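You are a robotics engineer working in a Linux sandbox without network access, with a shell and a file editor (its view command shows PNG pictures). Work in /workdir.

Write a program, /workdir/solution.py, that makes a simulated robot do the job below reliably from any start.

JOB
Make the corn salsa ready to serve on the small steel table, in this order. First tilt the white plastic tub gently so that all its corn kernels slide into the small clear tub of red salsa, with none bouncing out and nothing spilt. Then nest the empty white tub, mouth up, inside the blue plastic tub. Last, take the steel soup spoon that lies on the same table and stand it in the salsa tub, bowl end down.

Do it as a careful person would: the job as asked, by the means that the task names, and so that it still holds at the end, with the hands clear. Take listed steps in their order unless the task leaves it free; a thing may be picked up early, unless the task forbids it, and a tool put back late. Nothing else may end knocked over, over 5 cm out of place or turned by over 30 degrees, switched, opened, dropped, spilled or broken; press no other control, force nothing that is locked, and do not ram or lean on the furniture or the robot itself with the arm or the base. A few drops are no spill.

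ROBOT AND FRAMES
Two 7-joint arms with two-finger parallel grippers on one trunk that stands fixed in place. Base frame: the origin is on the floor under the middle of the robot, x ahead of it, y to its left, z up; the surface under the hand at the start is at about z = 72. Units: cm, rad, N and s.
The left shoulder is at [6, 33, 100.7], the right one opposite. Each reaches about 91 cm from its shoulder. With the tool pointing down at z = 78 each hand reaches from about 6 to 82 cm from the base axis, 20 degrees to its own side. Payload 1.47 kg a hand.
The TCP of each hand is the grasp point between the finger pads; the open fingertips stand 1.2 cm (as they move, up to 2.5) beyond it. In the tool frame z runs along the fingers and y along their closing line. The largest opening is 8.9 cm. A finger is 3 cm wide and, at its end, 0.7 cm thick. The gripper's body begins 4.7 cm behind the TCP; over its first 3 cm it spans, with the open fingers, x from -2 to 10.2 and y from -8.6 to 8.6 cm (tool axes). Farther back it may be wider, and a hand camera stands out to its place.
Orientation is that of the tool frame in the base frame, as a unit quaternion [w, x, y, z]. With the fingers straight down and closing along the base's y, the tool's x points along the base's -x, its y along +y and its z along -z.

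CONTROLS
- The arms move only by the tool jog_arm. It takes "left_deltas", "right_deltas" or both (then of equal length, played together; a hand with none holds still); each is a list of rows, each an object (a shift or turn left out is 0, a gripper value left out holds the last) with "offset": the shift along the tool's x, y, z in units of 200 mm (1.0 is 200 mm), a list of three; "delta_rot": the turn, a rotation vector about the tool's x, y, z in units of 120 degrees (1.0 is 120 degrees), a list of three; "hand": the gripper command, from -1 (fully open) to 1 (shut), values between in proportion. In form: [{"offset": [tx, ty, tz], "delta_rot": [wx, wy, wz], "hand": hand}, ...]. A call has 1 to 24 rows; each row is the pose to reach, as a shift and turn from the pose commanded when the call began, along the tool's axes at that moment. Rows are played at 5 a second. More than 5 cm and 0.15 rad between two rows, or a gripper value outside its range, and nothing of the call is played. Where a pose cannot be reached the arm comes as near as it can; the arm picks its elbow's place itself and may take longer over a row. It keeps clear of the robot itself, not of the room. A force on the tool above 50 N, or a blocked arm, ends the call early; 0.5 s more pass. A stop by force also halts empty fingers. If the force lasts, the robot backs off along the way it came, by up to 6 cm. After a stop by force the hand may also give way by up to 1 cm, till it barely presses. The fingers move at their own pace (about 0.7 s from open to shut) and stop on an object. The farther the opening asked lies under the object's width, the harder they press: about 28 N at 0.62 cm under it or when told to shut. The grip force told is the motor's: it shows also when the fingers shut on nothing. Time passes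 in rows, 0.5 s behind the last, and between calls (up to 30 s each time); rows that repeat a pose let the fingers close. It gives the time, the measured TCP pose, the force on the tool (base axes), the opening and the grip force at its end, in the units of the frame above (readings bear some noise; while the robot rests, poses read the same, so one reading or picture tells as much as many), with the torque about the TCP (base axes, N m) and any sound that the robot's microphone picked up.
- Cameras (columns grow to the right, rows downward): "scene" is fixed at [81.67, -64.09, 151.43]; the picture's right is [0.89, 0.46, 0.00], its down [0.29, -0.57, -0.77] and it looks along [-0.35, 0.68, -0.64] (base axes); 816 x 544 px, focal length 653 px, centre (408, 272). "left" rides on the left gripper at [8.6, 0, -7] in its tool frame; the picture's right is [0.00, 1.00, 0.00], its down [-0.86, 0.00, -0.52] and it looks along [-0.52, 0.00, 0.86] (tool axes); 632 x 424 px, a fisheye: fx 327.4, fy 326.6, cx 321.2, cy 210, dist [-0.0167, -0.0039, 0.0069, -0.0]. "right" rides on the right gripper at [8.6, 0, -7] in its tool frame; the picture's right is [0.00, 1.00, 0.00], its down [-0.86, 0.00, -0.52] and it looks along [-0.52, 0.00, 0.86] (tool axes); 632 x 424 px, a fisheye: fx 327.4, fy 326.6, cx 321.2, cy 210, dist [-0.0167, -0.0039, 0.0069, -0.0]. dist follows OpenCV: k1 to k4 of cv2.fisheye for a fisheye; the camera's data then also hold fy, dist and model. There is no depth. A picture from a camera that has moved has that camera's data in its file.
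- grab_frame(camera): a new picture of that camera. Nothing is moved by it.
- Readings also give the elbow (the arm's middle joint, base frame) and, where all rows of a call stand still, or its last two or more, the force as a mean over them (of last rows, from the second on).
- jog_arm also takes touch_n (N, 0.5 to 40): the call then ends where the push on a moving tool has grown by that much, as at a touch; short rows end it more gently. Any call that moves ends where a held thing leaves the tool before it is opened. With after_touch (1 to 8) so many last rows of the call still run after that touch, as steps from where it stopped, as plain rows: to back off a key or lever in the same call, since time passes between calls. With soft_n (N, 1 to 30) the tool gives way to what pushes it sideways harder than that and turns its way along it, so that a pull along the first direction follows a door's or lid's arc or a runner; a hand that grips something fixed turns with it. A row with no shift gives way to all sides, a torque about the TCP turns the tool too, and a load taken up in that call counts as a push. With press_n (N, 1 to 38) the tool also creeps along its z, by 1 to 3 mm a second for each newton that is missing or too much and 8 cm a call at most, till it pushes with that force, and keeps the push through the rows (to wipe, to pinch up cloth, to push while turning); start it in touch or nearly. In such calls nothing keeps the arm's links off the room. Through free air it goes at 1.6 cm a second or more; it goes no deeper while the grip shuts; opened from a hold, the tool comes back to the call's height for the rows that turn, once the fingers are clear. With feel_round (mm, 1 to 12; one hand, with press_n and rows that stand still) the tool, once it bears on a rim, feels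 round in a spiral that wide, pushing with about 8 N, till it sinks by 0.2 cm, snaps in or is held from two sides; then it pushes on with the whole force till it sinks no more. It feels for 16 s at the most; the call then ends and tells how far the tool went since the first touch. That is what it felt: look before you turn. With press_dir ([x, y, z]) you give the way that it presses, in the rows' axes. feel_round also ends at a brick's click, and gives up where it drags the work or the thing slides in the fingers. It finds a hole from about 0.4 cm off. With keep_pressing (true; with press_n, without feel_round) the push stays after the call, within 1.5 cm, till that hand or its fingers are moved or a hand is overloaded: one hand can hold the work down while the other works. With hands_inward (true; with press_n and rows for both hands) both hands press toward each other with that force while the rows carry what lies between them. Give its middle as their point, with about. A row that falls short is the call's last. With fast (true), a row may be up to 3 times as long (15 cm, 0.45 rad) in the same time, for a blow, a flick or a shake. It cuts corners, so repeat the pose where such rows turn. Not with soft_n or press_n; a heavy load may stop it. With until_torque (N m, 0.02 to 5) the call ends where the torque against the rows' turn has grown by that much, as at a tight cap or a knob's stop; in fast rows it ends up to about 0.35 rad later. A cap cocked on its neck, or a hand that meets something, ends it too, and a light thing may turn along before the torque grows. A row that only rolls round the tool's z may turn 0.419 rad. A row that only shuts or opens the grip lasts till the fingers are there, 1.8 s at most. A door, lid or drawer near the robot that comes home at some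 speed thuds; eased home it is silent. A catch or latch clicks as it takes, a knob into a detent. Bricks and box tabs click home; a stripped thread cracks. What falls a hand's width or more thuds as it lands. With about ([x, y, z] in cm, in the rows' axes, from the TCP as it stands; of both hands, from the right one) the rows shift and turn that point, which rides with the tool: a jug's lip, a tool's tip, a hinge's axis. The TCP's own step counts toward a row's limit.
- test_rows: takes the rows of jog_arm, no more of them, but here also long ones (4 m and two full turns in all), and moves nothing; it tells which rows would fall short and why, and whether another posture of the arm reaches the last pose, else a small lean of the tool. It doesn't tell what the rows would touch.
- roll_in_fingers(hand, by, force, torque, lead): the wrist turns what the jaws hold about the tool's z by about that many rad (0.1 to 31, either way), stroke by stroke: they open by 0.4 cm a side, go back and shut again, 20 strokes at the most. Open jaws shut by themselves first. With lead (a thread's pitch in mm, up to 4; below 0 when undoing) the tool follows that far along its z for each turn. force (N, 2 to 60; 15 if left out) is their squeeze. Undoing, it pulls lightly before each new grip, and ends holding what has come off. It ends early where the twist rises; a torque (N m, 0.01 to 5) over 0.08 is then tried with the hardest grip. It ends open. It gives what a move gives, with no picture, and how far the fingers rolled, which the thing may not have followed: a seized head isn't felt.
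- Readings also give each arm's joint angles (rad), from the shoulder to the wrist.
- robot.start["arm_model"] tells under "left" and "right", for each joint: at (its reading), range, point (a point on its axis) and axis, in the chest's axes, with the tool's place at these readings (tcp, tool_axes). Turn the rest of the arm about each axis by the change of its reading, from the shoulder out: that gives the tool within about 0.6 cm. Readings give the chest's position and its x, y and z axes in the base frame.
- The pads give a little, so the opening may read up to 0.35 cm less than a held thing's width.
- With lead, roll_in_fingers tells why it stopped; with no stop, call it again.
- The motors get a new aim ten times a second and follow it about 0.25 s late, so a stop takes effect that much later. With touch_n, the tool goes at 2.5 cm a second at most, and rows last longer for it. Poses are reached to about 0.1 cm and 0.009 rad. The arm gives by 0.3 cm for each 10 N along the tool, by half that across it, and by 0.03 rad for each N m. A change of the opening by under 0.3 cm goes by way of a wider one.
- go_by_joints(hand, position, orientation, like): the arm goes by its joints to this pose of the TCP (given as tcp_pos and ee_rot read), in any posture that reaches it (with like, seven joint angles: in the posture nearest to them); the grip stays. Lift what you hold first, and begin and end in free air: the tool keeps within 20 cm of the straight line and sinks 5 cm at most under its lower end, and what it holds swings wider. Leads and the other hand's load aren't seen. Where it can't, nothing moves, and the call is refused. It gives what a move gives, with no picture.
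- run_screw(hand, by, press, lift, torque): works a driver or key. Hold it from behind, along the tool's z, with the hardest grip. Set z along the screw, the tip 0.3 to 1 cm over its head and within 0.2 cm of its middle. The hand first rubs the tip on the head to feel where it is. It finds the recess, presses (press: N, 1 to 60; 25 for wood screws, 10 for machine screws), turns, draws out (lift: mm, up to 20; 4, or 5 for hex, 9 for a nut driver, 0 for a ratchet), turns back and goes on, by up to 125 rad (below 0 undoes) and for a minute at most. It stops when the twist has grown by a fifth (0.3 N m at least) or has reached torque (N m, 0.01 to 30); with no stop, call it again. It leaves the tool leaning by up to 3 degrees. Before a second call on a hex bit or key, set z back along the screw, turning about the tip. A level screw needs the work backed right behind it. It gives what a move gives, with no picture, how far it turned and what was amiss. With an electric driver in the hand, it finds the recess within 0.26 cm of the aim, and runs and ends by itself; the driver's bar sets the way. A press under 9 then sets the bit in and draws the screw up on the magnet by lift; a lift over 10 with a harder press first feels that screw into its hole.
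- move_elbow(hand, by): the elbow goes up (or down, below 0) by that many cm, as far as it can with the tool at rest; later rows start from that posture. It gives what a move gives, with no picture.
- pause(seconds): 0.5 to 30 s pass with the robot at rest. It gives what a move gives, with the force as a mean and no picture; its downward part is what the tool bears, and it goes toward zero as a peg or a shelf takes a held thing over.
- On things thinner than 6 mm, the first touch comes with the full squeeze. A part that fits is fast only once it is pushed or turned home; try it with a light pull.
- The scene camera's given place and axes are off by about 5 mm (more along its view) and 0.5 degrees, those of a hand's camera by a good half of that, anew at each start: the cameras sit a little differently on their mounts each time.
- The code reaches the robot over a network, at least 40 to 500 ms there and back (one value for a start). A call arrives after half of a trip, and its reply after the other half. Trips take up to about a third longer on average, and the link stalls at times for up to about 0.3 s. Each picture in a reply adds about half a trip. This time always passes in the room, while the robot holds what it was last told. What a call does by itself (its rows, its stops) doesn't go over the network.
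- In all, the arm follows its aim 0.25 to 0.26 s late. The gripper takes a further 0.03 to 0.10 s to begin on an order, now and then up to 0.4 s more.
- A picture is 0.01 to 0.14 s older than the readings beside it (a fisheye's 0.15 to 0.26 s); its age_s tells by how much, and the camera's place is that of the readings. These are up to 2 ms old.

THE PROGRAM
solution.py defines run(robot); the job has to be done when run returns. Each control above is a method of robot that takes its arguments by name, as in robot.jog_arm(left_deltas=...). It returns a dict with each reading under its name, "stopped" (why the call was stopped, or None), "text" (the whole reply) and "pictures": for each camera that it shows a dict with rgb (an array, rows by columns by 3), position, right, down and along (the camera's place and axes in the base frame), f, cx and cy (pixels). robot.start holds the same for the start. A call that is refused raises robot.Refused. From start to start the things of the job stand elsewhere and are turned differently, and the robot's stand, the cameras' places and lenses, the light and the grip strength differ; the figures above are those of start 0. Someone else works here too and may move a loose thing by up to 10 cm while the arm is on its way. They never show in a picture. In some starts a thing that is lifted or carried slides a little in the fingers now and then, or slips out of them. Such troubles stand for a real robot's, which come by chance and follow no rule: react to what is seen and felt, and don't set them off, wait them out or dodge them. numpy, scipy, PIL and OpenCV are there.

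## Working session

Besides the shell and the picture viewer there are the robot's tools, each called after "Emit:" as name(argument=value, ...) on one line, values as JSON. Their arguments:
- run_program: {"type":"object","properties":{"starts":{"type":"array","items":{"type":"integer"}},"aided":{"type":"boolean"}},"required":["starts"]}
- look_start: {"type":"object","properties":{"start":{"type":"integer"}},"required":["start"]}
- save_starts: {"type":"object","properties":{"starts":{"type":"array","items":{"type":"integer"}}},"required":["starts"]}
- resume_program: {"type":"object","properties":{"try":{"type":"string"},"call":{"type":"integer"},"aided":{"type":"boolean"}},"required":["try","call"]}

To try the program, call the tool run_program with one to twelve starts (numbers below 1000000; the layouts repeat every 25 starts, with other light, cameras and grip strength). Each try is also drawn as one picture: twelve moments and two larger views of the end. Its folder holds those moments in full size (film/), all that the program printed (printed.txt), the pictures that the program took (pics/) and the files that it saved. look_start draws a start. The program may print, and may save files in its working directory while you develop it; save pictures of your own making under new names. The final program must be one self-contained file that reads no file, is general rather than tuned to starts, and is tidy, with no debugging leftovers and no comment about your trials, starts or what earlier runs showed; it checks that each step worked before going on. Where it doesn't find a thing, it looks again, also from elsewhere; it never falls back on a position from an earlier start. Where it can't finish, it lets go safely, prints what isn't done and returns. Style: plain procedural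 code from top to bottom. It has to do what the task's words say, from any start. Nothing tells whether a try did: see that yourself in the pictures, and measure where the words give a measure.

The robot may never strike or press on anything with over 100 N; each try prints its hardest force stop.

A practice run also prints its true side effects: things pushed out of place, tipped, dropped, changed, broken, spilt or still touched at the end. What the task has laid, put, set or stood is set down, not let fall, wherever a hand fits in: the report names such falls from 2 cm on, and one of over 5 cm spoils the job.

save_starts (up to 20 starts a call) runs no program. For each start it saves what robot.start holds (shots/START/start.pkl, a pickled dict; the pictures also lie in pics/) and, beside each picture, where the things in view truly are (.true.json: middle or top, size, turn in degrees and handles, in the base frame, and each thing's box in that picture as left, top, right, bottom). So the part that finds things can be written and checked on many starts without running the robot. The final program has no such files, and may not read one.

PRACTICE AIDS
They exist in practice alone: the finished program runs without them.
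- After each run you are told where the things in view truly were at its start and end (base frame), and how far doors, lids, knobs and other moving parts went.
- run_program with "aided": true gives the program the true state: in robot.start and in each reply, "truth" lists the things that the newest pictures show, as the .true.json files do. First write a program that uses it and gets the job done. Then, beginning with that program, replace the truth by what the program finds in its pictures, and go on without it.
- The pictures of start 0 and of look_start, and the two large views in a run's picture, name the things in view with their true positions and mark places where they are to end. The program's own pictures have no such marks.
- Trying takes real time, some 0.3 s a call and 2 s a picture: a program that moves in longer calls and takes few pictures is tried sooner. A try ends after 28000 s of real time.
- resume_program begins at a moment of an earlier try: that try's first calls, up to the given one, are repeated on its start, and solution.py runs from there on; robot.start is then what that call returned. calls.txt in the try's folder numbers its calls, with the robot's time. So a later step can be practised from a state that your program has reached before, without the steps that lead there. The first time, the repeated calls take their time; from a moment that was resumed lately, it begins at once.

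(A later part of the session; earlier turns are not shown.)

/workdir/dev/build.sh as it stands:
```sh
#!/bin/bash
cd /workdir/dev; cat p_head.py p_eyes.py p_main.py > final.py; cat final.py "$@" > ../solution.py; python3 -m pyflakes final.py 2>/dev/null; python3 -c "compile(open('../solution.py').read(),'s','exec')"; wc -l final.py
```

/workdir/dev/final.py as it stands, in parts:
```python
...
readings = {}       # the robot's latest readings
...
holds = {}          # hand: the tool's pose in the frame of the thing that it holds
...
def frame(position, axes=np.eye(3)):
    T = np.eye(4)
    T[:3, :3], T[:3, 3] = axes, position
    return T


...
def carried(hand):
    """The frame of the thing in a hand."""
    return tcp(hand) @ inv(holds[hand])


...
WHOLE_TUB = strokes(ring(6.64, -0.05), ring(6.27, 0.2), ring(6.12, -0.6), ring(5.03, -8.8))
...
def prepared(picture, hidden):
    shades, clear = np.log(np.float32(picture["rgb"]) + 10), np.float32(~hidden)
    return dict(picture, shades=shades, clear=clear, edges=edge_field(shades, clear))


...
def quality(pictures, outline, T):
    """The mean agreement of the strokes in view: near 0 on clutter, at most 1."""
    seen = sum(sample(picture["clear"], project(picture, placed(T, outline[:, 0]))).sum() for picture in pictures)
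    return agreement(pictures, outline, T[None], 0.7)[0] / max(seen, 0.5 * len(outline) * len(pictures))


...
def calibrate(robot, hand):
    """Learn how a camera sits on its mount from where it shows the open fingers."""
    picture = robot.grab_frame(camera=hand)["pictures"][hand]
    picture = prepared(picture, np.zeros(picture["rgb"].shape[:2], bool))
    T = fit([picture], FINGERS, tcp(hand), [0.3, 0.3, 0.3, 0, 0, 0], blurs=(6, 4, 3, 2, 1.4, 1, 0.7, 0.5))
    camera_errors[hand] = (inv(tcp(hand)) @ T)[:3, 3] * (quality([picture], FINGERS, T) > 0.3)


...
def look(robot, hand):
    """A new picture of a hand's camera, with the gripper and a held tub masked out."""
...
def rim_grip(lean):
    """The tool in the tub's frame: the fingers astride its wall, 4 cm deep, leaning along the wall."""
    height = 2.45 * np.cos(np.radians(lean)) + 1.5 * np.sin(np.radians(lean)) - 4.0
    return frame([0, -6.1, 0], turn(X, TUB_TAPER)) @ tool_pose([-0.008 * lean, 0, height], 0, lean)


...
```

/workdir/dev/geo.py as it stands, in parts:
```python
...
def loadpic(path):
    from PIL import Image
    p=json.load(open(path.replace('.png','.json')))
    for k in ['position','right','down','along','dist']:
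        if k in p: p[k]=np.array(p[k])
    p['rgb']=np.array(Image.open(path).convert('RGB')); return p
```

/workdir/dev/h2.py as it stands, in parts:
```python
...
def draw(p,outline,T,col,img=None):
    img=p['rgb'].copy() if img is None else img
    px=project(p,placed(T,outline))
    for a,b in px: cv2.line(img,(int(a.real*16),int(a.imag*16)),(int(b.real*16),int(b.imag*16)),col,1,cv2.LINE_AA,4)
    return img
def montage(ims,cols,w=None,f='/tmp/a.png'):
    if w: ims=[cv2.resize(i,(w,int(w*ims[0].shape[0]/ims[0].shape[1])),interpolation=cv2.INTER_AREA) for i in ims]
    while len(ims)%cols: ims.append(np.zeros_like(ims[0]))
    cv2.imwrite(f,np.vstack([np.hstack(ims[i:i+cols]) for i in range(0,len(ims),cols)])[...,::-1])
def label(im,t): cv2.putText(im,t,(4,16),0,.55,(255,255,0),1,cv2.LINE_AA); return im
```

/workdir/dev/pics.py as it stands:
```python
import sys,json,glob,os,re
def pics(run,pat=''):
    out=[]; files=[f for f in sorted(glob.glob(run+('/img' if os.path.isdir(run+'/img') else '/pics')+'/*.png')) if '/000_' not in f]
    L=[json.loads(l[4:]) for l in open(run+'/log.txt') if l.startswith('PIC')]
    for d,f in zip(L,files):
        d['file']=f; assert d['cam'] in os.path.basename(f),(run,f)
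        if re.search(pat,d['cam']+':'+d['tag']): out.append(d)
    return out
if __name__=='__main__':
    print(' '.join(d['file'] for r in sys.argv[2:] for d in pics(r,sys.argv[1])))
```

Emit:
resume_program(try="runs/031_start22", call=75, aided=true)

```text
start 22: the program ran to its end; ended at 173 s after 16 calls; force stops 0; side effects: none; picture: runs/032_start22/film.png
truly, at the start (base frame, cm): plastic tub middle [72.4, 27.1, 76.5], turned 123.0 degrees; salsa tub middle [52.9, -8.7, 77.1], turned -2.0 degrees; plastic tub middle [65.6, 6.5, 76.5], turned 161.0 degrees; soup spoon middle [28.3, -27.7, 72.9], turned 10.0 degrees; sealed chilli powder jar middle [26.0, 8.0, 81.5], turned 90.0 degrees; sealed napkin pack middle [42.0, 10.5, 77.0], turned 102.0 degrees; tostada middle [34.4, -7.1, 76.5], turned 30.0 degrees; tostada middle [34.8, -7.0, 75.8], turned -20.0 degrees; tostada middle [34.3, -6.6, 75.1], turned -70.0 degrees; tostada middle [34.8, -7.0, 74.4], turned -120.0 degrees; tostada middle [34.2, -7.1, 73.7], turned -170.0 degrees
truly, at the end (base frame, cm): plastic tub middle [65.4, 6.6, 79.7], turned 96.0 degrees; salsa tub middle [52.9, -8.7, 77.1], turned -2.0 degrees; plastic tub middle [65.4, 6.6, 76.5], turned 157.0 degrees; soup spoon middle [28.3, -27.7, 72.9], turned 10.0 degrees; tostada middle [34.4, -7.1, 76.5], turned 30.0 degrees; foil ball middle [51.0, 25.0, 74.3], turned 120.0 degrees; tostada middle [34.8, -7.0, 75.8], turned -20.0 degrees; tostada middle [34.3, -6.6, 75.1], turned -70.0 degrees; tostada middle [34.8, -7.0, 74.4], turned -120.0 degrees; tostada middle [34.2, -7.1, 73.7], turned -170.0 degrees; tostada middle [34.9, -6.8, 73.0], turned 140.0 degrees; tostada middle [34.1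, -6.9, 72.3], turned 90.0 degrees; sealed napkin pack middle [42.0, 10.5, 77.0], turned 102.0 degrees; sealed chilli powder jar middle [26.0, 8.0, 81.5], turned 90.0 degrees
4.7] right hand would fall short: row 1 (row 1: the arm would meet the robot's body; short by 22.2 cm and 0.017 rad; another posture of the arm reaches the last pose)
15 22 [ 24.8 -28.3  96.8] every row is in reach
15 14 [ 24.8 -28.3  88.8] every row is in reach
15 8 [ 24.8 -28.3  82.8] every row is in reach
15 0 [ 24.8 -28.3  74.8] every row is in reach
-25 22 [ 24.3 -28.4  96.9] right hand would fall short: row 1 (row 1: the arm would meet the robot's body; short by 0.4 cm and 0.279 rad; no clear posture reaches the last pose from here; it does with the tool turned by [-0.052, 0.262, 0.0] rad about the base axes)
-25 14 [ 24.3 -28.4  88.9] right hand would fall short: row 1 (row 1: the arm would meet the robot's body; short by 8.0 cm and 0.279 rad; no clear posture reaches the last pose from here; it does with the tool turned by [-0.052, 0.262, 0.0] rad about the base axes)
-25 8 [ 24.3 -28.4  82.9] right hand would fall short: row 1 (row 1: the arm would meet the robot's body; short by 14.0 cm and 0.262 rad; no clear posture reaches the last pose from here; it does with the tool turned by [-0.192, 0.157, -0.087] rad about the base axes)
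-25 0 [ 24.3 -28.4  74.9] right hand would fall short: row 1 (row 1: the arm would meet the robot's body; short by 22.0 cm and 0.262 rad; no clear posture reaches the last pose from here; it does with the tool turned by [-0.052, 0.262, 0.0] rad about the base axes)
-35 22 [ 24.  -28.5  96.9] right hand would fall short: row 1 (row 1: the arm would meet the robot's body; short by 0.7 cm and 0.436 rad; no clear posture reaches the last pose from here; it does with the tool turned by [-0.419, -0.07, -0.297] rad about the base axes)
-35 14 [ 24.  -28.5  88.9] right hand would fall short: row 1 (row 1: the arm would meet the robot's body; short by 8.1 cm and 0.436 rad; no clear posture reaches the last pose from here; it does with the tool turned by [-0.419, -0.07, -0.297] rad about the base axes)
-35 8 [ 24.  -28.5  82.9] right hand would fall short: row 1 (row 1: the arm would meet the robot's body; short by 14.0 cm and 0.436 rad; no clear posture reaches the last pose from here; it does with the tool turned by [-0.367, 0.314, -0.209] rad about the base axes)
-35 0 [ 24.  -28.5  74.9] right hand would fall short: row 1 (row 1: the arm would meet the robot's body; short by 22.0 cm and 0.436 rad; no clear posture reaches the last pose from here; it does with the tool turned by [-0.367, 0.314, -0.209] rad about the base axes)
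```

```bash
cd /workdir; head -c 3500 runs/032_start22/printed.txt; grep -h "soup spoon" -r shots/*/pics/000_scene.true.json 2>/dev/null | head -0; ls shots | head -50 | tr '\n' ' '
```

```text
clock: 171.6
left_tcp_pos: [55.03, 32.05, 103.84]
left_ee_rot: [0.23, 0.769, -0.441, 0.401]
left_force: [0.1, -0.8, -0.3]
left_ft_torque: [0.0, -0.01, 0.02]
left_grip_width: 2.4
left_grip_force: 0.2
left_joint angles: [-0.103, -0.12, -0.22, 2.21, 1.07, 1.114, -1.911]
left_elbow: [7.43, 34.15, 130.34]
right_tcp_pos: [24.6, -28.08, 96.98]
right_ee_rot: [0.086, -0.08, 0.993, 0.008]
right_force: [0.6, 0.4, -0.8]
right_ft_torque: [0.0, -0.01, -0.04]
right_grip_width: 2.85
right_grip_force: 0.1
right_joint angles: [0.915, -0.668, -0.332, 2.564, 2.822, -1.082, 0.606]
right_elbow: [-1.11, -45.21, 126.76]
right hand out of reach, approached as far as the arm can: row 9 (row 9: the arm would meet the robot's body; short by 2.8 cm and 0.0 rad)
right joints allow a turn about the tool's z of: [2.793, -4.538]
chest position: [0.01, -0.0, 100.71]
chest axes: [[1.0, 0.0, 0.0], [0.0, 1.0, 0.0], [0.0, 0.0, 1.0]]
[[-9.700e-01 -1.600e-01  1.700e-01  2.460e+01]
 [-1.600e-01  9.900e-01  3.000e-02 -2.808e+01]
 [-1.700e-01  0.000e+00 -9.900e-01  9.698e+01]
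 [ 0.000e+00  0.000e+00  0.000e+00  1.000e+00]]
-10 22 [ 24.6 -28.3  96.7] every row is in reach
-10 14 [ 24.6 -28.3  88.7] right hand would fall short: row 1 (row 1: the arm would meet the robot's body; short by 8.2 cm and 0.0 rad; another posture of the arm reaches the last pose)
-10 8 [ 24.6 -28.3  82.7] right hand would fall short: row 1 (row 1: the arm would meet the robot's body; short by 14.2 cm and 0.017 rad; another posture of the arm reaches the last pose)
-10 0 [ 24.6 -28.3  74.7] right hand would fall short: row 1 (row 1: the arm would meet the robot's body; short by 22.2 cm and 0.017 rad; another posture of the arm reaches the last pose)
15 22 [ 24.8 -28.3  96.8] every row is in reach
15 14 [ 24.8 -28.3  88.8] every row is in reach
15 8 [ 24.8 -28.3  82.8] every row is in reach
15 0 [ 24.8 -28.3  74.8] every row is in reach
-25 22 [ 24.3 -28.4  96.9] right hand would fall short: row 1 (row 1: the arm would meet the robot's body; short by 0.4 cm and 0.279 rad; no clear posture reaches the last pose from here; it does with the tool turned by [-0.052, 0.262, 0.0] rad about the base axes)
-25 14 [ 24.3 -28.4  88.9] right hand would fall short: row 1 (row 1: the arm would meet the robot's body; short by 8.0 cm and 0.279 rad; no clear posture reaches the last pose from here; it does with the tool turned by [-0.052, 0.262, 0.0] rad about the base axes)
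-25 8 [ 24.3 -28.4  82.9] right hand would fall short: row 1 (row 1: the arm would meet the robot's body; short by 14.0 cm and 0.262 rad; no clear posture reaches the last pose from here; it does with the tool turned by [-0.192, 0.157, -0.087] rad about the base axes)
-25 0 [ 24.3 -28.4  74.9] right hand would fall short: row 1 (row 1: the arm would meet the robot's body; short by 22.0 cm and 0.262 rad; no clear posture reaches the last pose from here; it does with the tool turned by [-0.052, 0.262, 0.0] rad about the base axes)
-35 22 [ 24.  -28.5  96.9] right hand would fall short: row 1 (row 1: the arm would meet the robot's body; short by 0.7 cm and 0.436 rad; no clear posture reaches the last pose from here; it does with the tool turned by [-0.419, -0.07, -0.297] rad about the base axes)
-35 14 [ 24.  -28.5  88.9] right hand would fall short: row 1 (row 1: the arm would meet the robot's body; short by 8.1 cm and 0.436 rad; no clear posture reaches the last pose from here; it does with the tool turned by [-0.419, -0.07, -0.297] rad about the base ax0 1 10 11 12 13 14 2 3 4 5 6 7 8 9 
```

View /workdir/runs/031_start24/film.png

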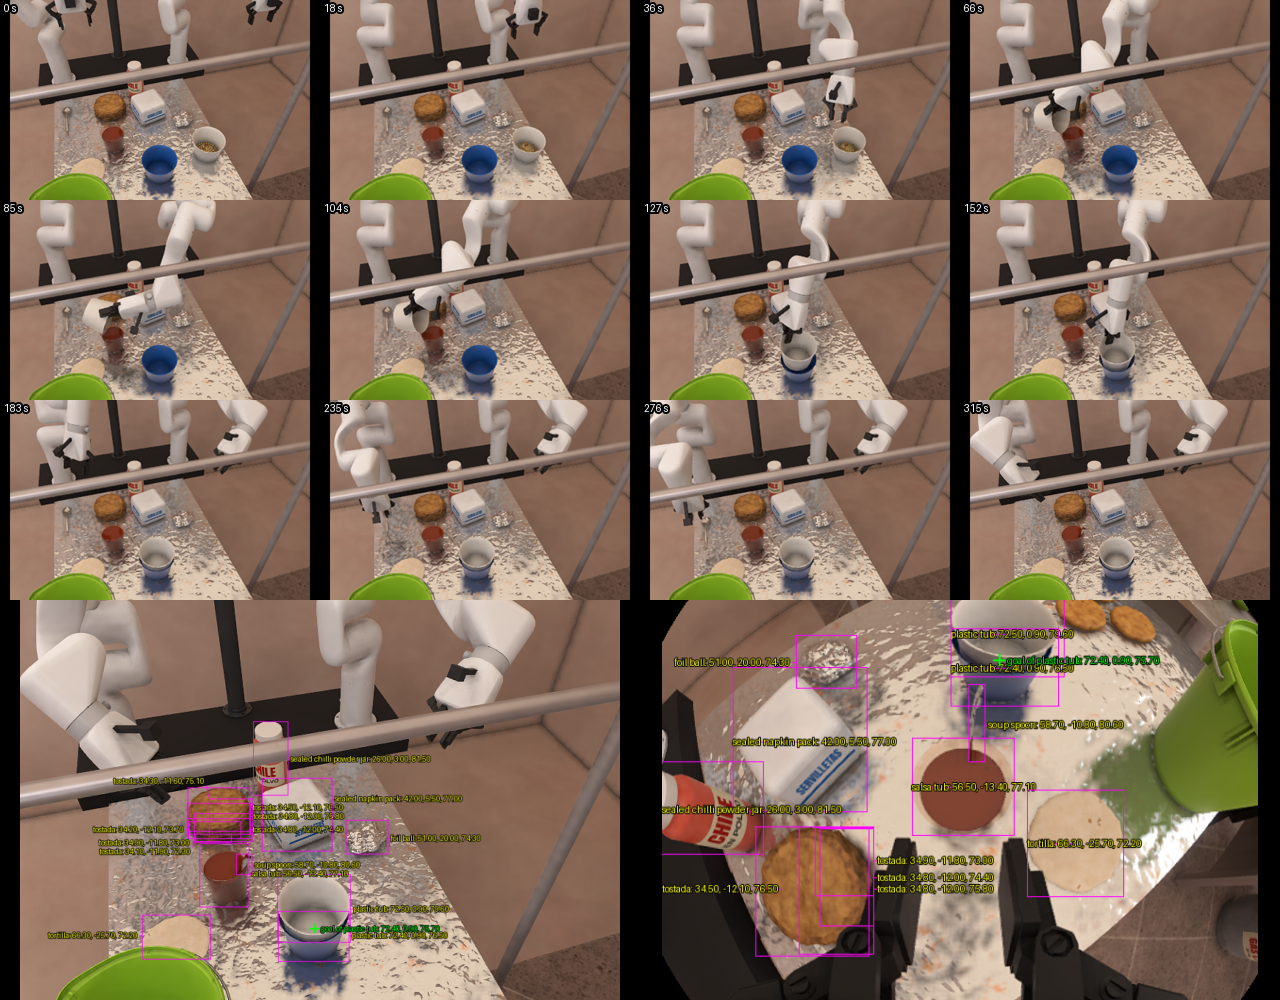

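```bash
cd /workdir; cat runs/031_start24/calls.txt | sed -n 40,153p | awk '{printf "%s:%s:%s  ", $1,$2,substr($4,1,4)}'; echo; cd dev; ./build.sh p_log.py; cat digest.py | head -40; cat keep.sh
```

```text
40:91.6:grab  41:97.4:jog_  42:97.5:grab  43:103.8:jog_  44:108.6:jog_  45:109.8:jog_  46:115.0:jog_  47:115.1:grab  48:118.9:jog_  49:119.0:grab  50:122.2:jog_  51:122.3:grab  52:124.3:jog_  53:126.6:jog_  54:128.4:jog_  55:130.8:jog_  56:130.9:grab  57:134.2:jog_  58:134.3:grab  59:136.6:jog_  60:139.0:jog_  61:140.8:jog_  62:143.2:jog_  63:143.3:grab  64:146.4:jog_  65:146.6:grab  66:149.2:jog_  67:152.0:jog_  68:155.3:jog_  69:157.1:jog_  70:158.9:jog_  71:160.7:jog_  72:160.8:grab  73:164.3:jog_  74:165.7:jog_  75:169.1:jog_  76:169.2:grab  77:170.9:jog_  78:171.0:grab  79:174.0:jog_  80:174.1:grab  81:178.6:jog_  82:178.7:grab  83:182.9:jog_  84:184.7:jog_  85:188.1:jog_  86:188.2:grab  87:191.5:jog_  88:191.6:grab  89:194.7:jog_  90:194.8:grab  91:198.1:jog_  92:199.8:jog_  93:201.9:jog_  94:203.3:jog_  95:204.9:jog_  96:208.5:jog_  97:210.3:jog_  98:212.3:jog_  99:212.5:grab  100:214.2:jog_  101:214.3:grab  102:217.4:jog_  103:217.5:grab  104:221.9:jog_  105:222.0:grab  106:226.4:jog_  107:228.2:jog_  108:231.6:jog_  109:231.7:grab  110:235.3:jog_  111:235.4:grab  112:238.3:jog_  113:238.4:grab  114:241.7:jog_  115:243.5:jog_  116:246.3:jog_  117:248.2:jog_  118:249.6:jog_  119:251.2:jog_  120:252.8:jog_  121:254.8:jog_  122:256.8:jog_  123:256.9:grab  124:258.6:jog_  125:258.7:grab  126:261.8:jog_  127:261.9:grab  128:266.4:jog_  129:266.5:grab  130:270.8:jog_  131:273.0:jog_  132:276.4:jog_  133:276.5:grab  134:279.9:jog_  135:280.0:grab  136:283.2:jog_  137:283.2:grab  138:286.5:jog_  139:288.3:jog_  140:291.1:jog_  141:293.3:jog_  142:296.9:jog_  143:297.0:grab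  144:298.6:jog_  145:298.7:grab  146:301.0:jog_  147:305.2:jog_  148:308.9:jog_  149:309.0:grab  150:310.9:jog_  151:312.9:jog_  152:314.7:jog_  153:314.8:grab  
818 final.py
import sys,re,json,glob,numpy as np
for r in sys.argv[1:]:
    L=open(r+'/log.txt').read().split('\n'); out=[r.split('/')[-1]]
    cal=[l.split(None,1)[1] for l in L if l.startswith('  calib')]
    q={}; e={}
    for l in L:
        m=re.match(r'  match (\w+).* q ([\d.]+) (.*)',l)
        if m:
            q.setdefault(m[1],[]).append(float(m[2]))
            v=eval(m[3]); 
            if v and v[1]: e.setdefault(m[1],[]).append(np.hypot(*v[1]))
    out+=['%s q%.2f e%.1f'%(k,min(v),max(e.get(k,[0]))) for k,v in q.items()]
    H=[re.match(r'  hold q ([\d.]+) lean ([-\d.]+) roll ([-\d.]+).* err (.*) tilt',l) for l in L if l.startswith('  hold')]
    if H: out.append('hold q%.2f lean %.0f..%.0f e%.1f'%(min(float(m[1]) for m in H),max(float(m[2]) for m in H),min(float(m[2]) for m in H),max(np.hypot(*(eval(m[4]) or [0,0])) for m in H)))
    out.append('corn '+''.join(l.split()[1][0] for l in L if l.startswith('  corn')))
    out+=[l.strip() for l in L if l.startswith('  nested')]
    groups=[]; tag=None
    for l in L:
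        if l.startswith('PIC'): tag=json.loads(l[4:])['tag']; groups.append([tag,[]])
        if l.startswith('  likeness'): groups[-1][1].append(float(l.split()[1]))
    s=''
    for tag,v in groups:
        if not v: continue
        v=sorted(v)[::-1]
        s+=' S%.2f/%.2f'%tuple((v+[0])[:2]) if 'search_spoon' in tag else ' up%.2f'%v[0] if tag.startswith('stand') else ' %.2f'%v[0]
    out.append('spoon'+s)
    last=[json.loads(l[4:]) for l in L if l.startswith('PIC')][-1]['truth'].get('soup spoon')
    if last: out.append('tilt %s'%last[0][1])
    print(' | '.join(out))
    for l in L:
        if 'REFUSED' in l or 'sound' in l.lower() or 'heard' in l.lower() or ('stopped' in l and 'changed' not in l): print('    ',l[:230])
    for l in open(r+'/printed.txt').read().split('\n'):
        if l and not l.startswith('The corn is in'): print('    >',l[:200])
#!/bin/bash
# copy run pictures + logs to /workdir/data
mkdir -p /workdir/data
for r in /workdir/runs/*; do n=$(basename $r); if [ -d $r/pics ] && [ -f $r/log.txt ] && [ ! -d /workdir/data/$n ] && [ $(ls $r/pics | wc -l) -gt 6 ]; then mkdir -p /workdir/data/$n/img; cp $r/pics/* /workdir/data/$n/img/; cp $r/log.txt /workdir/data/$n/; fi; done
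```

Emit:
run_program(starts=[24], aided=true)

```text
start 24: the program ran to its end; ended at 204 s after 94 calls; force stops 0; side effects: none; picture: runs/033_start24/film.png
truly, at the start (base frame, cm): plastic tub middle [70.6, 23.2, 76.5], turned -149.0 degrees; salsa tub middle [56.5, -13.4, 77.1], turned 85.0 degrees; plastic tub middle [74.1, 1.5, 76.5], turned 0.0 degrees; soup spoon middle [36.5, -32.7, 72.9], turned 177.0 degrees; tostada middle [34.5, -12.1, 76.5], turned 30.0 degrees; tostada middle [34.8, -12.0, 75.8], turned -20.0 degrees; tostada middle [34.3, -11.6, 75.1], turned -70.0 degrees; sealed chilli powder jar middle [26.0, 3.0, 81.5], turned 90.0 degrees
truly, at the end (base frame, cm): plastic tub middle [73.9, 1.5, 79.6], turned 180.0 degrees; salsa tub middle [56.5, -13.4, 77.1], turned 85.0 degrees; plastic tub middle [73.8, 1.5, 76.5], turned 1.0 degrees; soup spoon middle [58.3, -10.5, 80.2], turned -121.0 degrees; tostada middle [34.5, -12.1, 76.5], turned 30.0 degrees; tostada middle [34.8, -12.0, 75.8], turned -20.0 degrees; tostada middle [34.3, -11.6, 75.1], turned -70.0 degrees; tostada middle [34.8, -12.0, 74.4], turned -120.0 degrees; tortilla middle [66.3, -25.7, 72.2]; tostada middle [34.2, -12.1, 73.7], turned -170.0 degrees; foil ball middle [51.0, 20.0, 74.3], turned 120.0 degrees; tostada middle [34.9, -11.8, 73.0], turned 140.0 degrees; tostada middle [34.1, -11.9, 72.3], turned 90.0 degrees; sealed napkin pack middle [42.0, 5.5, 77.0], turned 102.0 degrees; sealed chilli powder jar middle [26.0, 3.0, 81.5], turned 90.0 degrees
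truly, parts that move: bucket handle turns from 93 (shut) to -93 (open) degrees: 93 at the start, 93 to 93 on the way, 93 at the end
The corn is in the salsa, the white tub is in the blue one, and the spoon stands in the salsa.
```

```bash
cd /workdir; ls runs/031_start24/pics/*.png | xargs -n1 basename | tr '\n' ' '; cat > dev/t_show.py <<'EOF'

def run(robot):
    print(robot.start['text'][:1800])
    for cam in ('left','right','scene'):
        r=robot.grab_frame(camera=cam)
        for t in r.get('truth',[]):
            if t['name'] in('salsa tub','soup spoon','plastic tub'): print(cam,t['name'],t['centre'],t['tilt'],t['yaw'])
EOF
cd dev; ./build.sh t_show.py; cd ..; python3 - <<'EOF'
import cv2,glob,numpy as np
fs=sorted(glob.glob('runs/031_start24/pics/*_left.png'))
sel=fs[-9:]
print(sel)
ims=[cv2.putText(cv2.imread(f),f[-12:],(10,25),0,0.8,(0,255,255),2) for f in sel]
cv2.imwrite('/tmp/a.png',np.vstack([np.hstack(ims[i:i+3]) for i in (0,3,6)]))
EOF
```

```text
000_left.png 000_right.png 000_scene.png 007_right.png 018_left.png 021_left.png 024_left.png 026_left.png 031_left.png 034_left.png 038_left.png 041_left.png 045_left.png 048_left.png 051_left.png 054_left.png 057_left.png 064_left.png 067_left.png 069_left.png 075_left.png 078_left.png 084_left.png 086_left.png 095_left.png 099_right.png 102_right.png 104_right.png 106_right.png 111_right.png 113_right.png 116_right.png 126_right.png 128_right.png 130_right.png 133_right.png 137_right.png 140_right.png 142_right.png 153_right.png 155_right.png 158_right.png 160_right.png 165_right.png 167_right.png 169_right.png 176_right.png 178_right.png 183_right.png 187_right.png 818 final.py
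['runs/031_start24/pics/057_left.png', 'runs/031_start24/pics/064_left.png', 'runs/031_start24/pics/067_left.png', 'runs/031_start24/pics/069_left.png', 'runs/031_start24/pics/075_left.png', 'runs/031_start24/pics/078_left.png', 'runs/031_start24/pics/084_left.png', 'runs/031_start24/pics/086_left.png', 'runs/031_start24/pics/095_left.png']
```

Emit:
resume_program(try="runs/031_start24", call=53, aided=true)

```text
start 24: the program ran to its end; ended at 127 s after 3 calls; force stops 0; side effects: spare tub is still touched; picture: runs/034_start24/film.png
truly, at the start (base frame, cm): plastic tub middle [70.6, 23.2, 76.5], turned -149.0 degrees; salsa tub middle [56.5, -13.4, 77.1], turned 85.0 degrees; plastic tub middle [74.1, 1.5, 76.5], turned 0.0 degrees; soup spoon middle [36.5, -32.7, 72.9], turned 177.0 degrees; tostada middle [34.5, -12.1, 76.5], turned 30.0 degrees; tostada middle [34.8, -12.0, 75.8], turned -20.0 degrees; tostada middle [34.3, -11.6, 75.1], turned -70.0 degrees; sealed chilli powder jar middle [26.0, 3.0, 81.5], turned 90.0 degrees
truly, at the end (base frame, cm): plastic tub middle [73.3, 1.1, 84.7], turned -168.0 degrees; salsa tub middle [56.5, -13.4, 77.1], turned 85.0 degrees; plastic tub middle [73.7, 1.3, 76.5], turned 0.0 degrees; soup spoon middle [36.5, -32.7, 72.9], turned 177.0 degrees; sealed napkin pack middle [42.0, 5.5, 77.0], turned 102.0 degrees; tortilla middle [66.3, -25.7, 72.2]; foil ball middle [51.0, 20.0, 74.3], turned 120.0 degrees; gordita middle [95.9, 5.0, 72.7], turned 170.0 degrees; bucket handle middle [99.3, -20.2, 92.4], turned to 93.0 degrees (shut 93.0, open -93.0); green bucket middle [92.0, -29.0, 83.5], turned 140.0 degrees; tostada middle [34.8, -12.0, 75.8], turned -20.0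 degrees; tostada middle [34.5, -12.1, 76.5], turned 30.0 degrees; tostada middle [34.3, -11.6, 75.1], turned -70.0 degrees; tostada middle [34.8, -12.0, 74.4], turned -120.0 degrees; tostada middle [34.9, -11.8, 73.0], turned 140.0 degrees; tostada middle [34.2, -12.1, 73.7], turned -170.0 degrees
truly, parts that move: bucket handle turns from 93 (shut) to -93 (open) degrees: 93 at the start, 93 to 93 on the way, 93 at the end
clock: 126.6
left_tcp_pos: [68.08, -1.29, 88.4]
left_ee_rot: [0.07, 0.821, -0.516, 0.234]
left_force: [0.9, -0.4, 0.9]
left_ft_torque: [0.0, -0.01, -0.03]
left_grip_width: 0.81
left_grip_force: 27.9
left_joint angles: [0.344, 0.623, 0.161, 1.6, 0.201, 0.473, -0.827]
left_elbow: [25.81, 24.95, 121.33]
right_tcp_pos: [33.83, -57.99, 105.8]
right_ee_rot: [0.065, 0.922, -0.337, 0.18]
right_force: [0.2, -0.7, -1.1]
right_ft_torque: [0.0, -0.01, 0.0]
right_grip_width: 8.88
right_grip_force: 0.1
right_joint angles: [-0.304, -0.714, -0.342, 2.484, -0.311, 0.969, 0.22]
right_elbow: [-9.48, -30.23, 126.0]
left joints allow a turn about the tool's z of: [2.967, -4.363]
chest position: [0.01, -0.01, 100.7]
chest axes: [[1.0, 0.0, 0.0], [0.0, 1.0, 0.0], [0.0, 0.0, 1.0]]
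stopped in row 8 (left hand): the force on the tool changed by as much as was asked; the commanded pose now lies on the row's line, as far along as the tool got
left plastic tub [73.3, 1.1, 84.7] 4 -168.0
left salsa tub [56.5, -13.4, 77.1] 0 85.0
left plastic tub [73.7, 1.3, 76.5] 0 0.0
left soup spoon [36.5, -32.7, 72.9] 0 177.0
right plastic tub [73.3, 1.1, 84.7] 4 -168.0
right salsa tub [56.5, -13.4, 77.1] 0 85.0
right plastic tub [73.7, 1.3, 76.5] 0 0.0
right soup spoon [36.5, -32.7, 72.9] 0 177.0
scene plastic tub [73.3, 1.1, 84.7] 4 -168.0
scene salsa tub [56.5, -13.4, 77.1] 0 85.0
scene plastic tub [73.7, 1.3, 76.5] 0 0.0
scene soup spoon [36.5, -32.7, 72.9] 0 177.0
```

View /tmp/a.png

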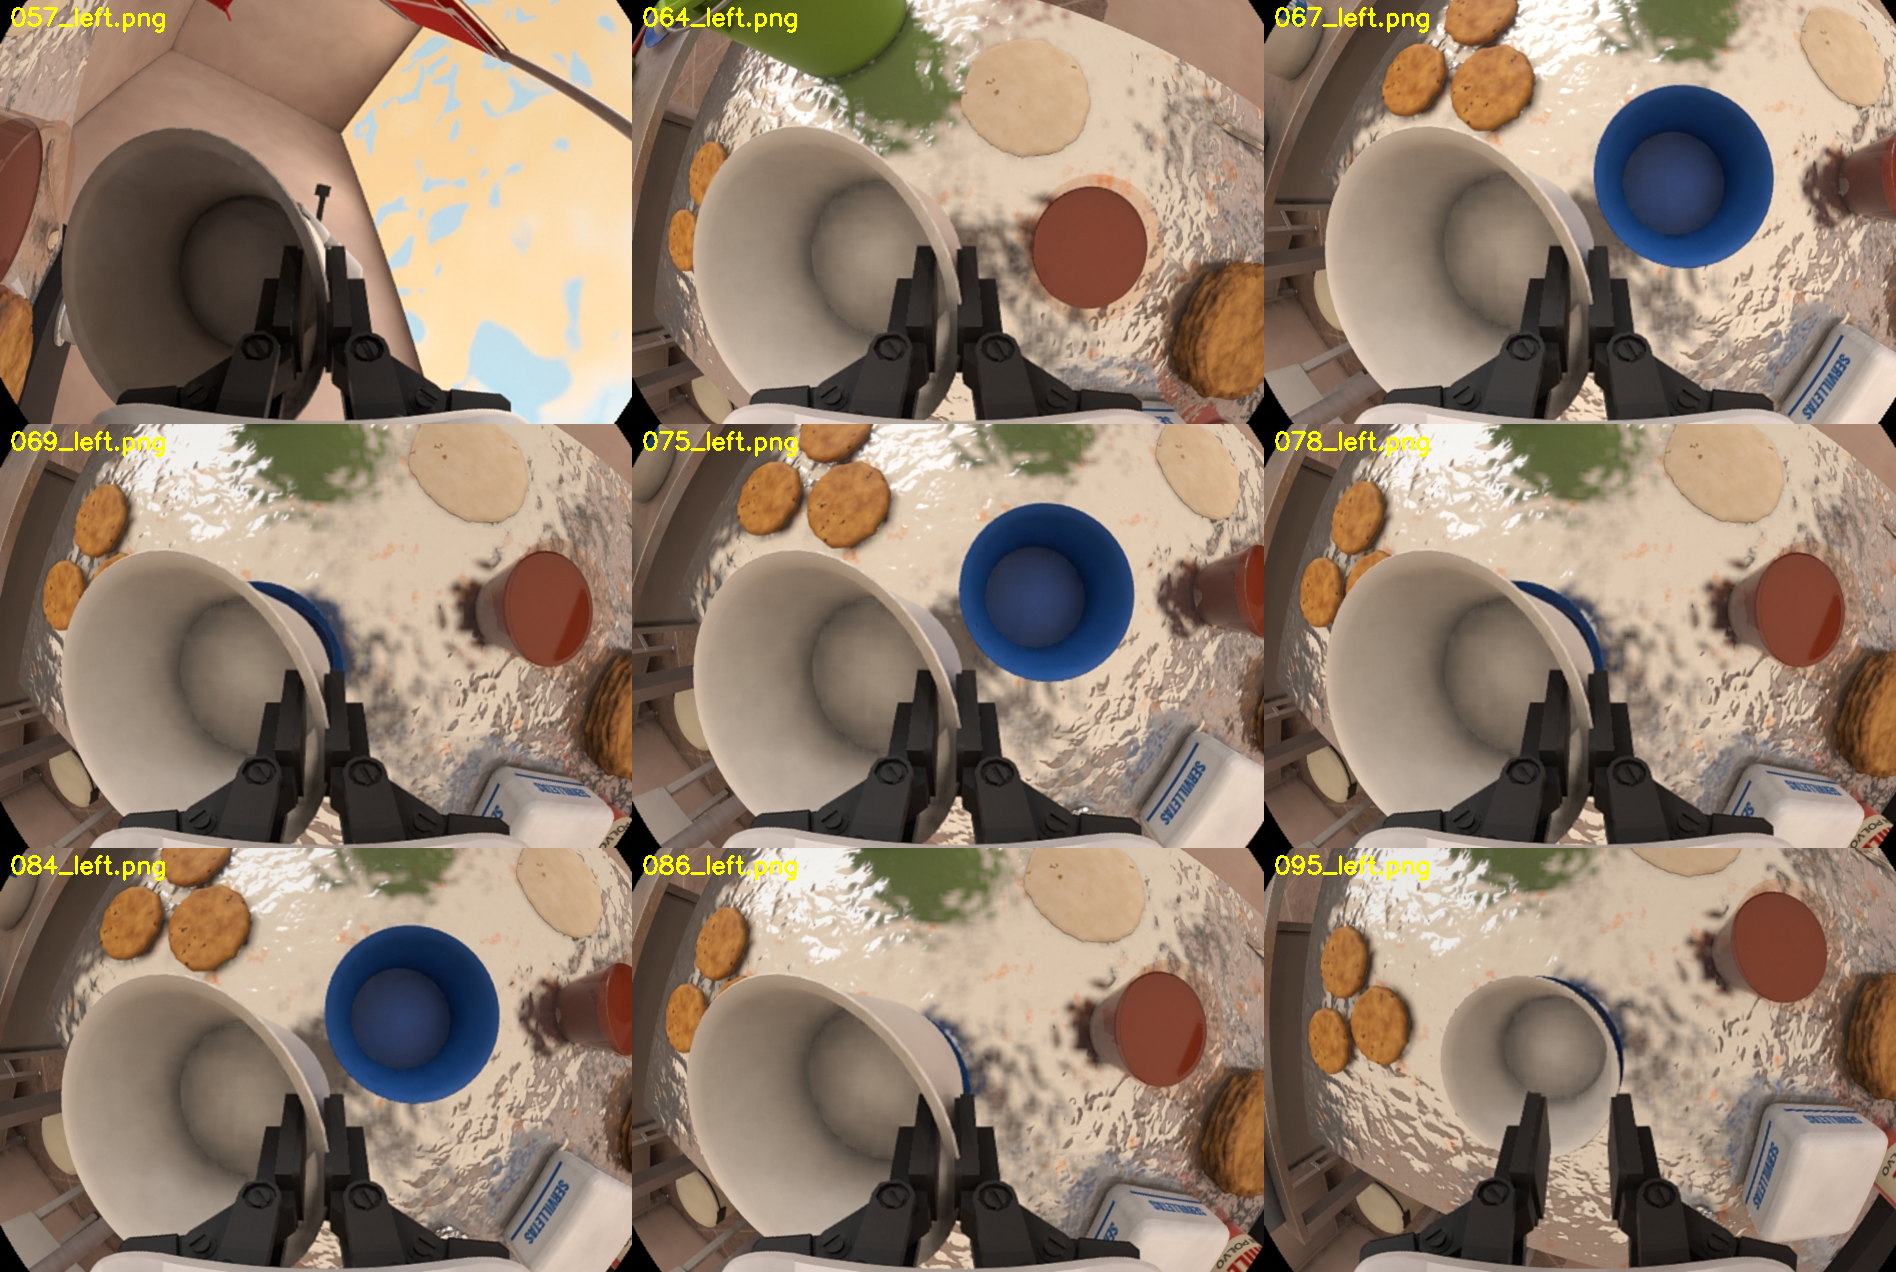

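```bash
cd /workdir; grep -v '^PIC' runs/033_start24/log.txt | grep -E "hold|calib|match|nest_tub" | cut -c1-230; cat dev/h2.py | head -40
```

```text
  calib [0.49] [ 0.07 -0.15 -0.56]
  calib [0.51] [-0.47 -0.1   0.26]
  match white tub q 0.60 ([70.78, 23.26, 81.14], [0.18, 0.06])
  match blue tub q 0.77 ([74.27, 1.51, 80.9], [0.17, 0.01])
  match salsa q 0.62 ([56.68, -13.11, 82.38], [0.18, 0.29])
  match white tub q 0.53 ([70.73, 23.03, 81.03], [0.13, -0.17])
  match white tub q 0.50 ([70.69, 23.02, 81.0], [0.09, -0.18])
  hold q 0.40 lean 32.4 roll -10.3 [-0.48 -5.93 -0.9 ] err [0.17, -0.17] tilt 3
  hold q 0.38 lean 32.5 roll -9.9 [-0.59 -5.95 -0.84] err [0.18, -0.2] tilt 0
  match salsa q 0.69 ([56.62, -13.66, 82.3], [0.12, -0.26])
  hold q 0.32 lean 24.4 roll -11.4 [-0.35 -6.15 -0.98] err [0.14, -0.02] tilt 64
  match salsa q 0.49 ([56.7, -13.36, 81.94], [0.2, 0.04])
  hold q 0.36 lean 24.4 roll -12.2 [-0.43 -6.1  -1.19] err [0.17, -0.04] tilt 77
  match salsa q 0.52 ([56.69, -13.38, 81.81], [0.19, 0.02])
  hold q 0.34 lean 24.7 roll -12.4 [-0.42 -6.15 -1.25] err [0.16, -0.03] tilt 86
  match salsa q 0.54 ([56.74, -13.3, 81.79], [0.24, 0.1])
  hold q 0.38 lean 25.0 roll -12.7 [-0.44 -6.18 -1.27] err [0.17, 0.03] tilt 96
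  match salsa q 0.66 ([56.57, -13.51, 81.56], [0.07, -0.11])
  hold q 0.40 lean 24.9 roll -12.5 [-0.44 -6.22 -1.24] err [0.13, -0.1] tilt 106
  match salsa q 0.60 ([56.66, -13.49, 81.86], [0.16, -0.09])
  hold q 0.44 lean 21.5 roll -12.0 [-0.39 -6.2  -1.23] err [0.12, -0.04] tilt 114
  match salsa q 0.69 ([56.77, -13.34, 82.25], [0.27, 0.06])
  hold q 0.46 lean 21.7 roll -11.7 [-0.42 -6.24 -1.17] err [0.09, -0.16] tilt 126
  hold q 0.37 lean 22.6 roll -11.1 [-0.65 -6.06 -0.89] err [0.17, -0.34] tilt 1
50 jog left 122.7 [73.89, 10.66, 93.22] w 0.78 q [0.3, 0.6, 0.0, 1.5, 0.2, 0.7, -0.9] elb [26, 27, 122] F [-0.4, 0.4, 0.7] nest_tub 
  hold q 0.40 lean 21.4 roll -11.7 [-0.51 -5.86 -1.09] err [0.06, -0.42] tilt 1
  match blue tub q 0.80 ([74.16, 1.2, 80.94], [0.06, -0.3])
52 jog left 125.9 [68.54, -0.03, 91.36] w 0.78 q [0.4, 0.6, 0.1, 1.5, 0.1, 0.6, -1.0] elb [25, 25, 122] F [-0.6, -0.6, -0.8] nest_tub 
  hold q 0.38 lean 22.0 roll -11.1 [-0.58 -5.96 -0.98] err [0.02, -0.37] tilt 1
54 jog left 128.1 [68.45, -0.04, 90.46] w 0.78 q [0.4, 0.6, 0.1, 1.5, 0.1, 0.6, -0.9] elb [25, 25, 122] F [0.2, 0.1, 0.3] nest_tub 
55 jog left 130.9 [68.22, -0.26, 85.1] w 0.78 q [0.4, 0.7, 0.1, 1.6, 0.1, 0.5, -1.0] elb [27, 24, 120] F [0.2, -0.3, 0.6] nest_tub 
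56 jog left 133.4 [68.38, -0.15, 83.91] w 0.78 q [0.4, 0.7, 0.1, 1.6, 0.1, 0.5, -1.0] elb [27, 24, 120] F [-0.2, 0.6, 1.1] nest_tub stopped in row 9 (left hand): the force on the tool changed by as much as was as
57 jog left 135.2 [68.29, -0.11, 83.96] w 2.4 q [0.4, 0.7, 0.1, 1.6, 0.1, 0.5, -1.0] elb [27, 24, 120] F [-0.5, -0.5, 2.1] nest_tub 
58 jog left 137.1 [68.35, -0.12, 89.78] w 2.4 q [0.4, 0.6, 0.1, 1.5, 0.1, 0.6, -0.9] elb [26, 25, 122] F [0.7, -0.2, -0.4] nest_tub 
59 jog left 138.9 [68.17, -0.04, 94.89] w 2.4 q [0.4, 0.6, 0.1, 1.5, 0.1, 0.7, -0.9] elb [24, 26, 123] F [-0.2, -0.3, -0.5] nest_tub 
  match salsa q 0.61 ([56.47, -13.5, 83.11], [-0.03, -0.1])
  match salsa q 0.49 ([56.46, -13.47, 83.08], [-0.04, -0.07])
import sys,glob,json,time,re
sys.path.insert(0,'/workdir/dev')
import numpy as np, cv2
from pics import pics
import geo
np.set_printoptions(linewidth=200,suppress=True)
exec(open('/workdir/dev/final.py').read())
NEW=[r for r in sorted(glob.glob('/workdir/data/*')) if int(r.split('/')[-1][:3])>=18]
def widths(run):
    w={'left':8.9,'right':8.9}; out={}
    for l in open(run+'/log.txt'):
        m=re.match(r'\d+ (jog|go_) (left|right) .*? w ([\d.]+)',l)
        if m: w[m[2]]=float(m[3])
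        if l.startswith('PIC'): d=json.loads(l[4:]); out[d['n']]=dict(w)
    return out
def cases(pat,runs=None,sel=slice(None)):
    for r in runs or NEW:
        w=widths(r)
        for d in pics(r,pat)[sel]:
            p=geo.loadpic(d['file']); d['run']=r.split('/')[-1]; d['w']=w[d['n']].get(d['cam']); K=d['tcp']=np.array(d['tcp'])
            p['position']=p['position']-K[:3,:3]@np.array(d['err'] or [0,0,0]); p['gripper']=hid=behind_gripper(p,K,d['w'])
            if d['cam']=='left' and d['H']: hid=hid|patch(p,placed(K@inv(np.array(d['H'])),TUB_BODY))
            yield d,prepared(p,hid)
def draw(p,outline,T,col,img=None):
    img=p['rgb'].copy() if img is None else img
    px=project(p,placed(T,outline))
    for a,b in px: cv2.line(img,(int(a.real*16),int(a.imag*16)),(int(b.real*16),int(b.imag*16)),col,1,cv2.LINE_AA,4)
    return img
def montage(ims,cols,w=None,f='/tmp/a.png'):
    if w: ims=[cv2.resize(i,(w,int(w*ims[0].shape[0]/ims[0].shape[1])),interpolation=cv2.INTER_AREA) for i in ims]
    while len(ims)%cols: ims.append(np.zeros_like(ims[0]))
    cv2.imwrite(f,np.vstack([np.hstack(ims[i:i+cols]) for i in range(0,len(ims),cols)])[...,::-1])
def label(im,t): cv2.putText(im,t,(4,16),0,.55,(255,255,0),1,cv2.LINE_AA); return im
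```

Emit:
resume_program(try="runs/031_start24", call=51, aided=true)

```text
start 24: the program ran to its end; ended at 123 s after 3 calls; force stops 0; side effects: spare tub is still touched; picture: runs/035_start24/film.png
truly, at the start (base frame, cm): plastic tub middle [70.6, 23.2, 76.5], turned -149.0 degrees; salsa tub middle [56.5, -13.4, 77.1], turned 85.0 degrees; plastic tub middle [74.1, 1.5, 76.5], turned 0.0 degrees; soup spoon middle [36.5, -32.7, 72.9], turned 177.0 degrees; tostada middle [34.5, -12.1, 76.5], turned 30.0 degrees; tostada middle [34.8, -12.0, 75.8], turned -20.0 degrees; tostada middle [34.3, -11.6, 75.1], turned -70.0 degrees; sealed chilli powder jar middle [26.0, 3.0, 81.5], turned 90.0 degrees
truly, at the end (base frame, cm): plastic tub middle [73.5, 1.2, 88.7], turned -168.0 degrees; salsa tub middle [56.5, -13.4, 77.1], turned 85.0 degrees; plastic tub middle [74.1, 1.5, 76.5], turned 0.0 degrees; soup spoon middle [36.5, -32.7, 72.9], turned 177.0 degrees; sealed napkin pack middle [42.0, 5.5, 77.0], turned 102.0 degrees; tortilla middle [66.3, -25.7, 72.2]; foil ball middle [51.0, 20.0, 74.3], turned 120.0 degrees; gordita middle [95.9, 5.0, 72.7], turned 170.0 degrees; bucket handle middle [99.3, -20.2, 92.4], turned to 93.0 degrees (shut 93.0, open -93.0); green bucket middle [92.0, -29.0, 83.5], turned 140.0 degrees; tostada middle [34.8, -12.0, 75.8], turned -20.0 degrees; tostada middle [34.5, -12.1, 76.5], turned 30.0 degrees; tostada middle [34.3, -11.6, 75.1], turned -70.0 degrees; tostada middle [34.8, -12.0, 74.4], turned -120.0 degrees; tostada middle [34.9, -11.8, 73.0], turned 140.0 degrees; tostada middle [34.2, -12.1, 73.7], turned -170.0 degrees
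truly, parts that move: bucket handle turns from 93 (shut) to -93 (open) degrees: 93 at the start, 93 to 93 on the way, 93 at the end
taken
left plastic tub [73.5, 1.2, 88.7] 4 -168.0
left salsa tub [56.5, -13.4, 77.1] 0 85.0
left plastic tub [74.1, 1.5, 76.5] 0 0.0
left soup spoon [36.5, -32.7, 72.9] 0 177.0
right plastic tub [73.5, 1.2, 88.7] 4 -168.0
right salsa tub [56.5, -13.4, 77.1] 0 85.0
right plastic tub [74.1, 1.5, 76.5] 0 0.0
right soup spoon [36.5, -32.7, 72.9] 0 177.0
scene plastic tub [73.5, 1.2, 88.7] 4 -168.0
scene salsa tub [56.5, -13.4, 77.1] 0 85.0
scene plastic tub [74.1, 1.5, 76.5] 0 0.0
scene soup spoon [36.5, -32.7, 72.9] 0 177.0
```

```bash
cd /workdir; cat runs/031_start24/pics/069_left.json; echo; sed -n 1,30p dev/geo.py; cat > dev/replay_hold.py <<'EOF'
import sys,glob,json
sys.path.insert(0,'/workdir/dev')
exec(open('/workdir/dev/h2.py').read())
def tcp_of(p):
    right,down,along=[np.array(p[k],float) for k in('right','down','along')]
    A=np.array([[0,1,0],[-0.8572,0,-0.515],[-0.515,0,0.8572]])
    R=np.array([right,down,along]).T@A
    U,_,V=np.linalg.svd(R); R=U@V
    return frame(np.array(p['position'])-R@[8.6,0,-7],R)
if __name__=='__main__':
    run=sys.argv[1]
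    fs=sorted(glob.glob(run+'/pics/*_left.png'))[1:]
    K=[None]
    tcp=lambda h:K[0]
    p=geo.loadpic(fs[0]); K[0]=tcp_of(p)
    class R:
        def grab_frame(s,camera): return {'pictures':{camera:dict(p)}}
    calibrate(R(),'left'); print(camera_errors)
    readings['left_grip_width']=0.8
    holds['left']=rim_grip(35); ims=[]
    for f in fs[4:-1]:
        p=geo.loadpic(f); K[0]=tcp_of(p)
        pic=look(R(),'left'); H=holds['left']
        pic=prepared(pic,pic['gripper'])
        C=carried('left')
        q=quality([pic],WHOLE_TUB,C)
        print(f[-12:],'q %.2f lean %.1f roll %.1f'%(q,np.degrees(np.arcsin(H[0,2])),np.degrees(np.arcsin(H[2,1]))),H[:3,3].round(2),(C@frame(-4.5*Z))[:3,3].round(2),C[:3,2].round(3))
        ims.append(label(draw(pic,WHOLE_TUB,C,(255,0,0)),f[-12:]))
    montage(ims[-9:],3)
EOF
python3 dev/replay_hold.py runs/031_start24
```

```text
{"position": [68.64, -5.63, 102.43], "right": [-0.8761, -0.4603, -0.1433], "down": [-0.4696, 0.882, 0.0374], "along": [0.1091, 0.1001, -0.9889], "f": 327.4, "cx": 321.2, "cy": 210.0, "fy": 326.6, "dist": [-0.0167, -0.0039, 0.0069, -0.0], "model": "fisheye", "age_s": 0.185}
import numpy as np, pickle, json, cv2
def load(i): return pickle.load(open(f'/workdir/shots/{i}/start.pkl','rb'))
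def truth(i):
    th={}
    for c in ['scene','left','right']:
        for t in json.load(open(f'/workdir/shots/{i}/pics/000_{c}.true.json'))['things']:
            th[(t['name'],tuple(t['centre']))]=t
    return list(th.values())
def proj(p,P):
    P=np.asarray(P,float); d=P-p['position']
    x,y,z=d@p['right'],d@p['down'],d@p['along']
    if p.get('model')=='fisheye':
        r=np.hypot(x,y); th=np.arctan2(r,z); k=p['dist']
        td=th*(1+k[0]*th**2+k[1]*th**4+k[2]*th**6+k[3]*th**8); s=td/np.maximum(r,1e-9)
        return np.stack([p['cx']+p['f']*x*s,p['cy']+p['fy']*y*s],-1)
    return np.stack([p['cx']+p['f']*x/z,p['cy']+p['f']*y/z],-1)
def ray(p,uv):
    uv=np.asarray(uv,float)
    a=(uv[...,0]-p['cx'])/p['f']; b=(uv[...,1]-p['cy'])/p.get('fy',p['f'])
    if p.get('model')=='fisheye':
        td=np.hypot(a,b); th=td.copy(); k=p['dist']
        for _ in range(8): th=td/(1+k[0]*th**2+k[1]*th**4+k[2]*th**6+k[3]*th**8)
        s=np.sin(th)/np.maximum(td,1e-9); a,b,c=a*s,b*s,np.cos(th)
    else: c=np.ones_like(a)
    d=a[...,None]*p['right']+b[...,None]*p['down']+c[...,None]*p['along']
    return d/np.linalg.norm(d,axis=-1,keepdims=True)
def onz(p,uv,z):
    d=ray(p,uv); return p['position']+d*((z-p['position'][2])/d[...,2])[...,None]
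def loadpic(path):
    from PIL import Image
{'left': array([-0.29609108, -0.25929308,  0.33570927])}
031_left.png q 0.38 lean 34.5 roll -9.0 [-0.37 -6.01 -0.82] [70.98 23.11 89.13] [-0.01  -0.004  1.   ]
034_left.png q 0.33 lean 34.5 roll -9.1 [-0.36 -5.99 -0.87] [68.91 -6.6  89.31] [-0.003 -0.004  1.   ]
038_left.png q 0.35 lean 34.3 roll -9.8 [-0.35 -5.97 -0.98] [ 52.11 -20.95  89.59] [0.456 0.798 0.394]
041_left.png q 0.39 lean 34.4 roll -9.9 [-0.34 -5.96 -1.04] [ 52.8  -20.09  89.18] [0.492 0.836 0.244]
045_left.png q 0.34 lean 34.6 roll -10.0 [-0.35 -5.96 -1.06] [ 53.39 -19.25  89.62] [0.501 0.864 0.05 ]
048_left.png q 0.39 lean 34.6 roll -10.3 [-0.34 -5.93 -1.12] [ 53.88 -18.15  90.5 ] [ 0.49   0.862 -0.132]
051_left.png q 0.41 lean 34.6 roll -10.2 [-0.35 -5.94 -1.1 ] [ 54.41 -17.16  90.68] [ 0.491  0.83  -0.266]
054_left.png q 0.48 lean 34.7 roll -10.5 [-0.33 -5.91 -1.18] [ 55.21 -15.9   91.26] [ 0.455  0.773 -0.443]
057_left.png q 0.49 lean 34.5 roll -10.4 [-0.34 -5.91 -1.16] [ 55.84 -14.84  91.35] [ 0.413  0.697 -0.586]
064_left.png q 0.41 lean 28.2 roll -10.3 [-0.26 -5.9  -1.07] [68.58 -7.06 89.49] [-0.05   0.101  0.994]
067_left.png q 0.40 lean 25.0 roll -11.0 [-0.21 -5.88 -1.12] [79.14 12.82 89.7 ] [-0.039  0.095  0.995]
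069_left.png q 0.32 lean 25.0 roll -10.9 [-0.21 -5.89 -1.09] [73.31  0.95 88.6 ] [0.011 0.08  0.997]
075_left.png q 0.40 lean 25.2 roll -10.9 [-0.23 -5.92 -1.04] [78.96 12.67 90.07] [0.025 0.075 0.997]
078_left.png q 0.32 lean 24.5 roll -11.9 [-0.21 -5.81 -1.3 ] [72.68  0.44 88.98] [0.05  0.091 0.995]
084_left.png q 0.39 lean 25.2 roll -10.9 [-0.21 -5.89 -1.09] [78.47 12.38 90.23] [0.038 0.067 0.997]
086_left.png q 0.34 lean 16.6 roll -11.5 [-0.19 -5.88 -1.33] [72.48 -0.23 89.16] [-0.009  0.199  0.98 ]
```

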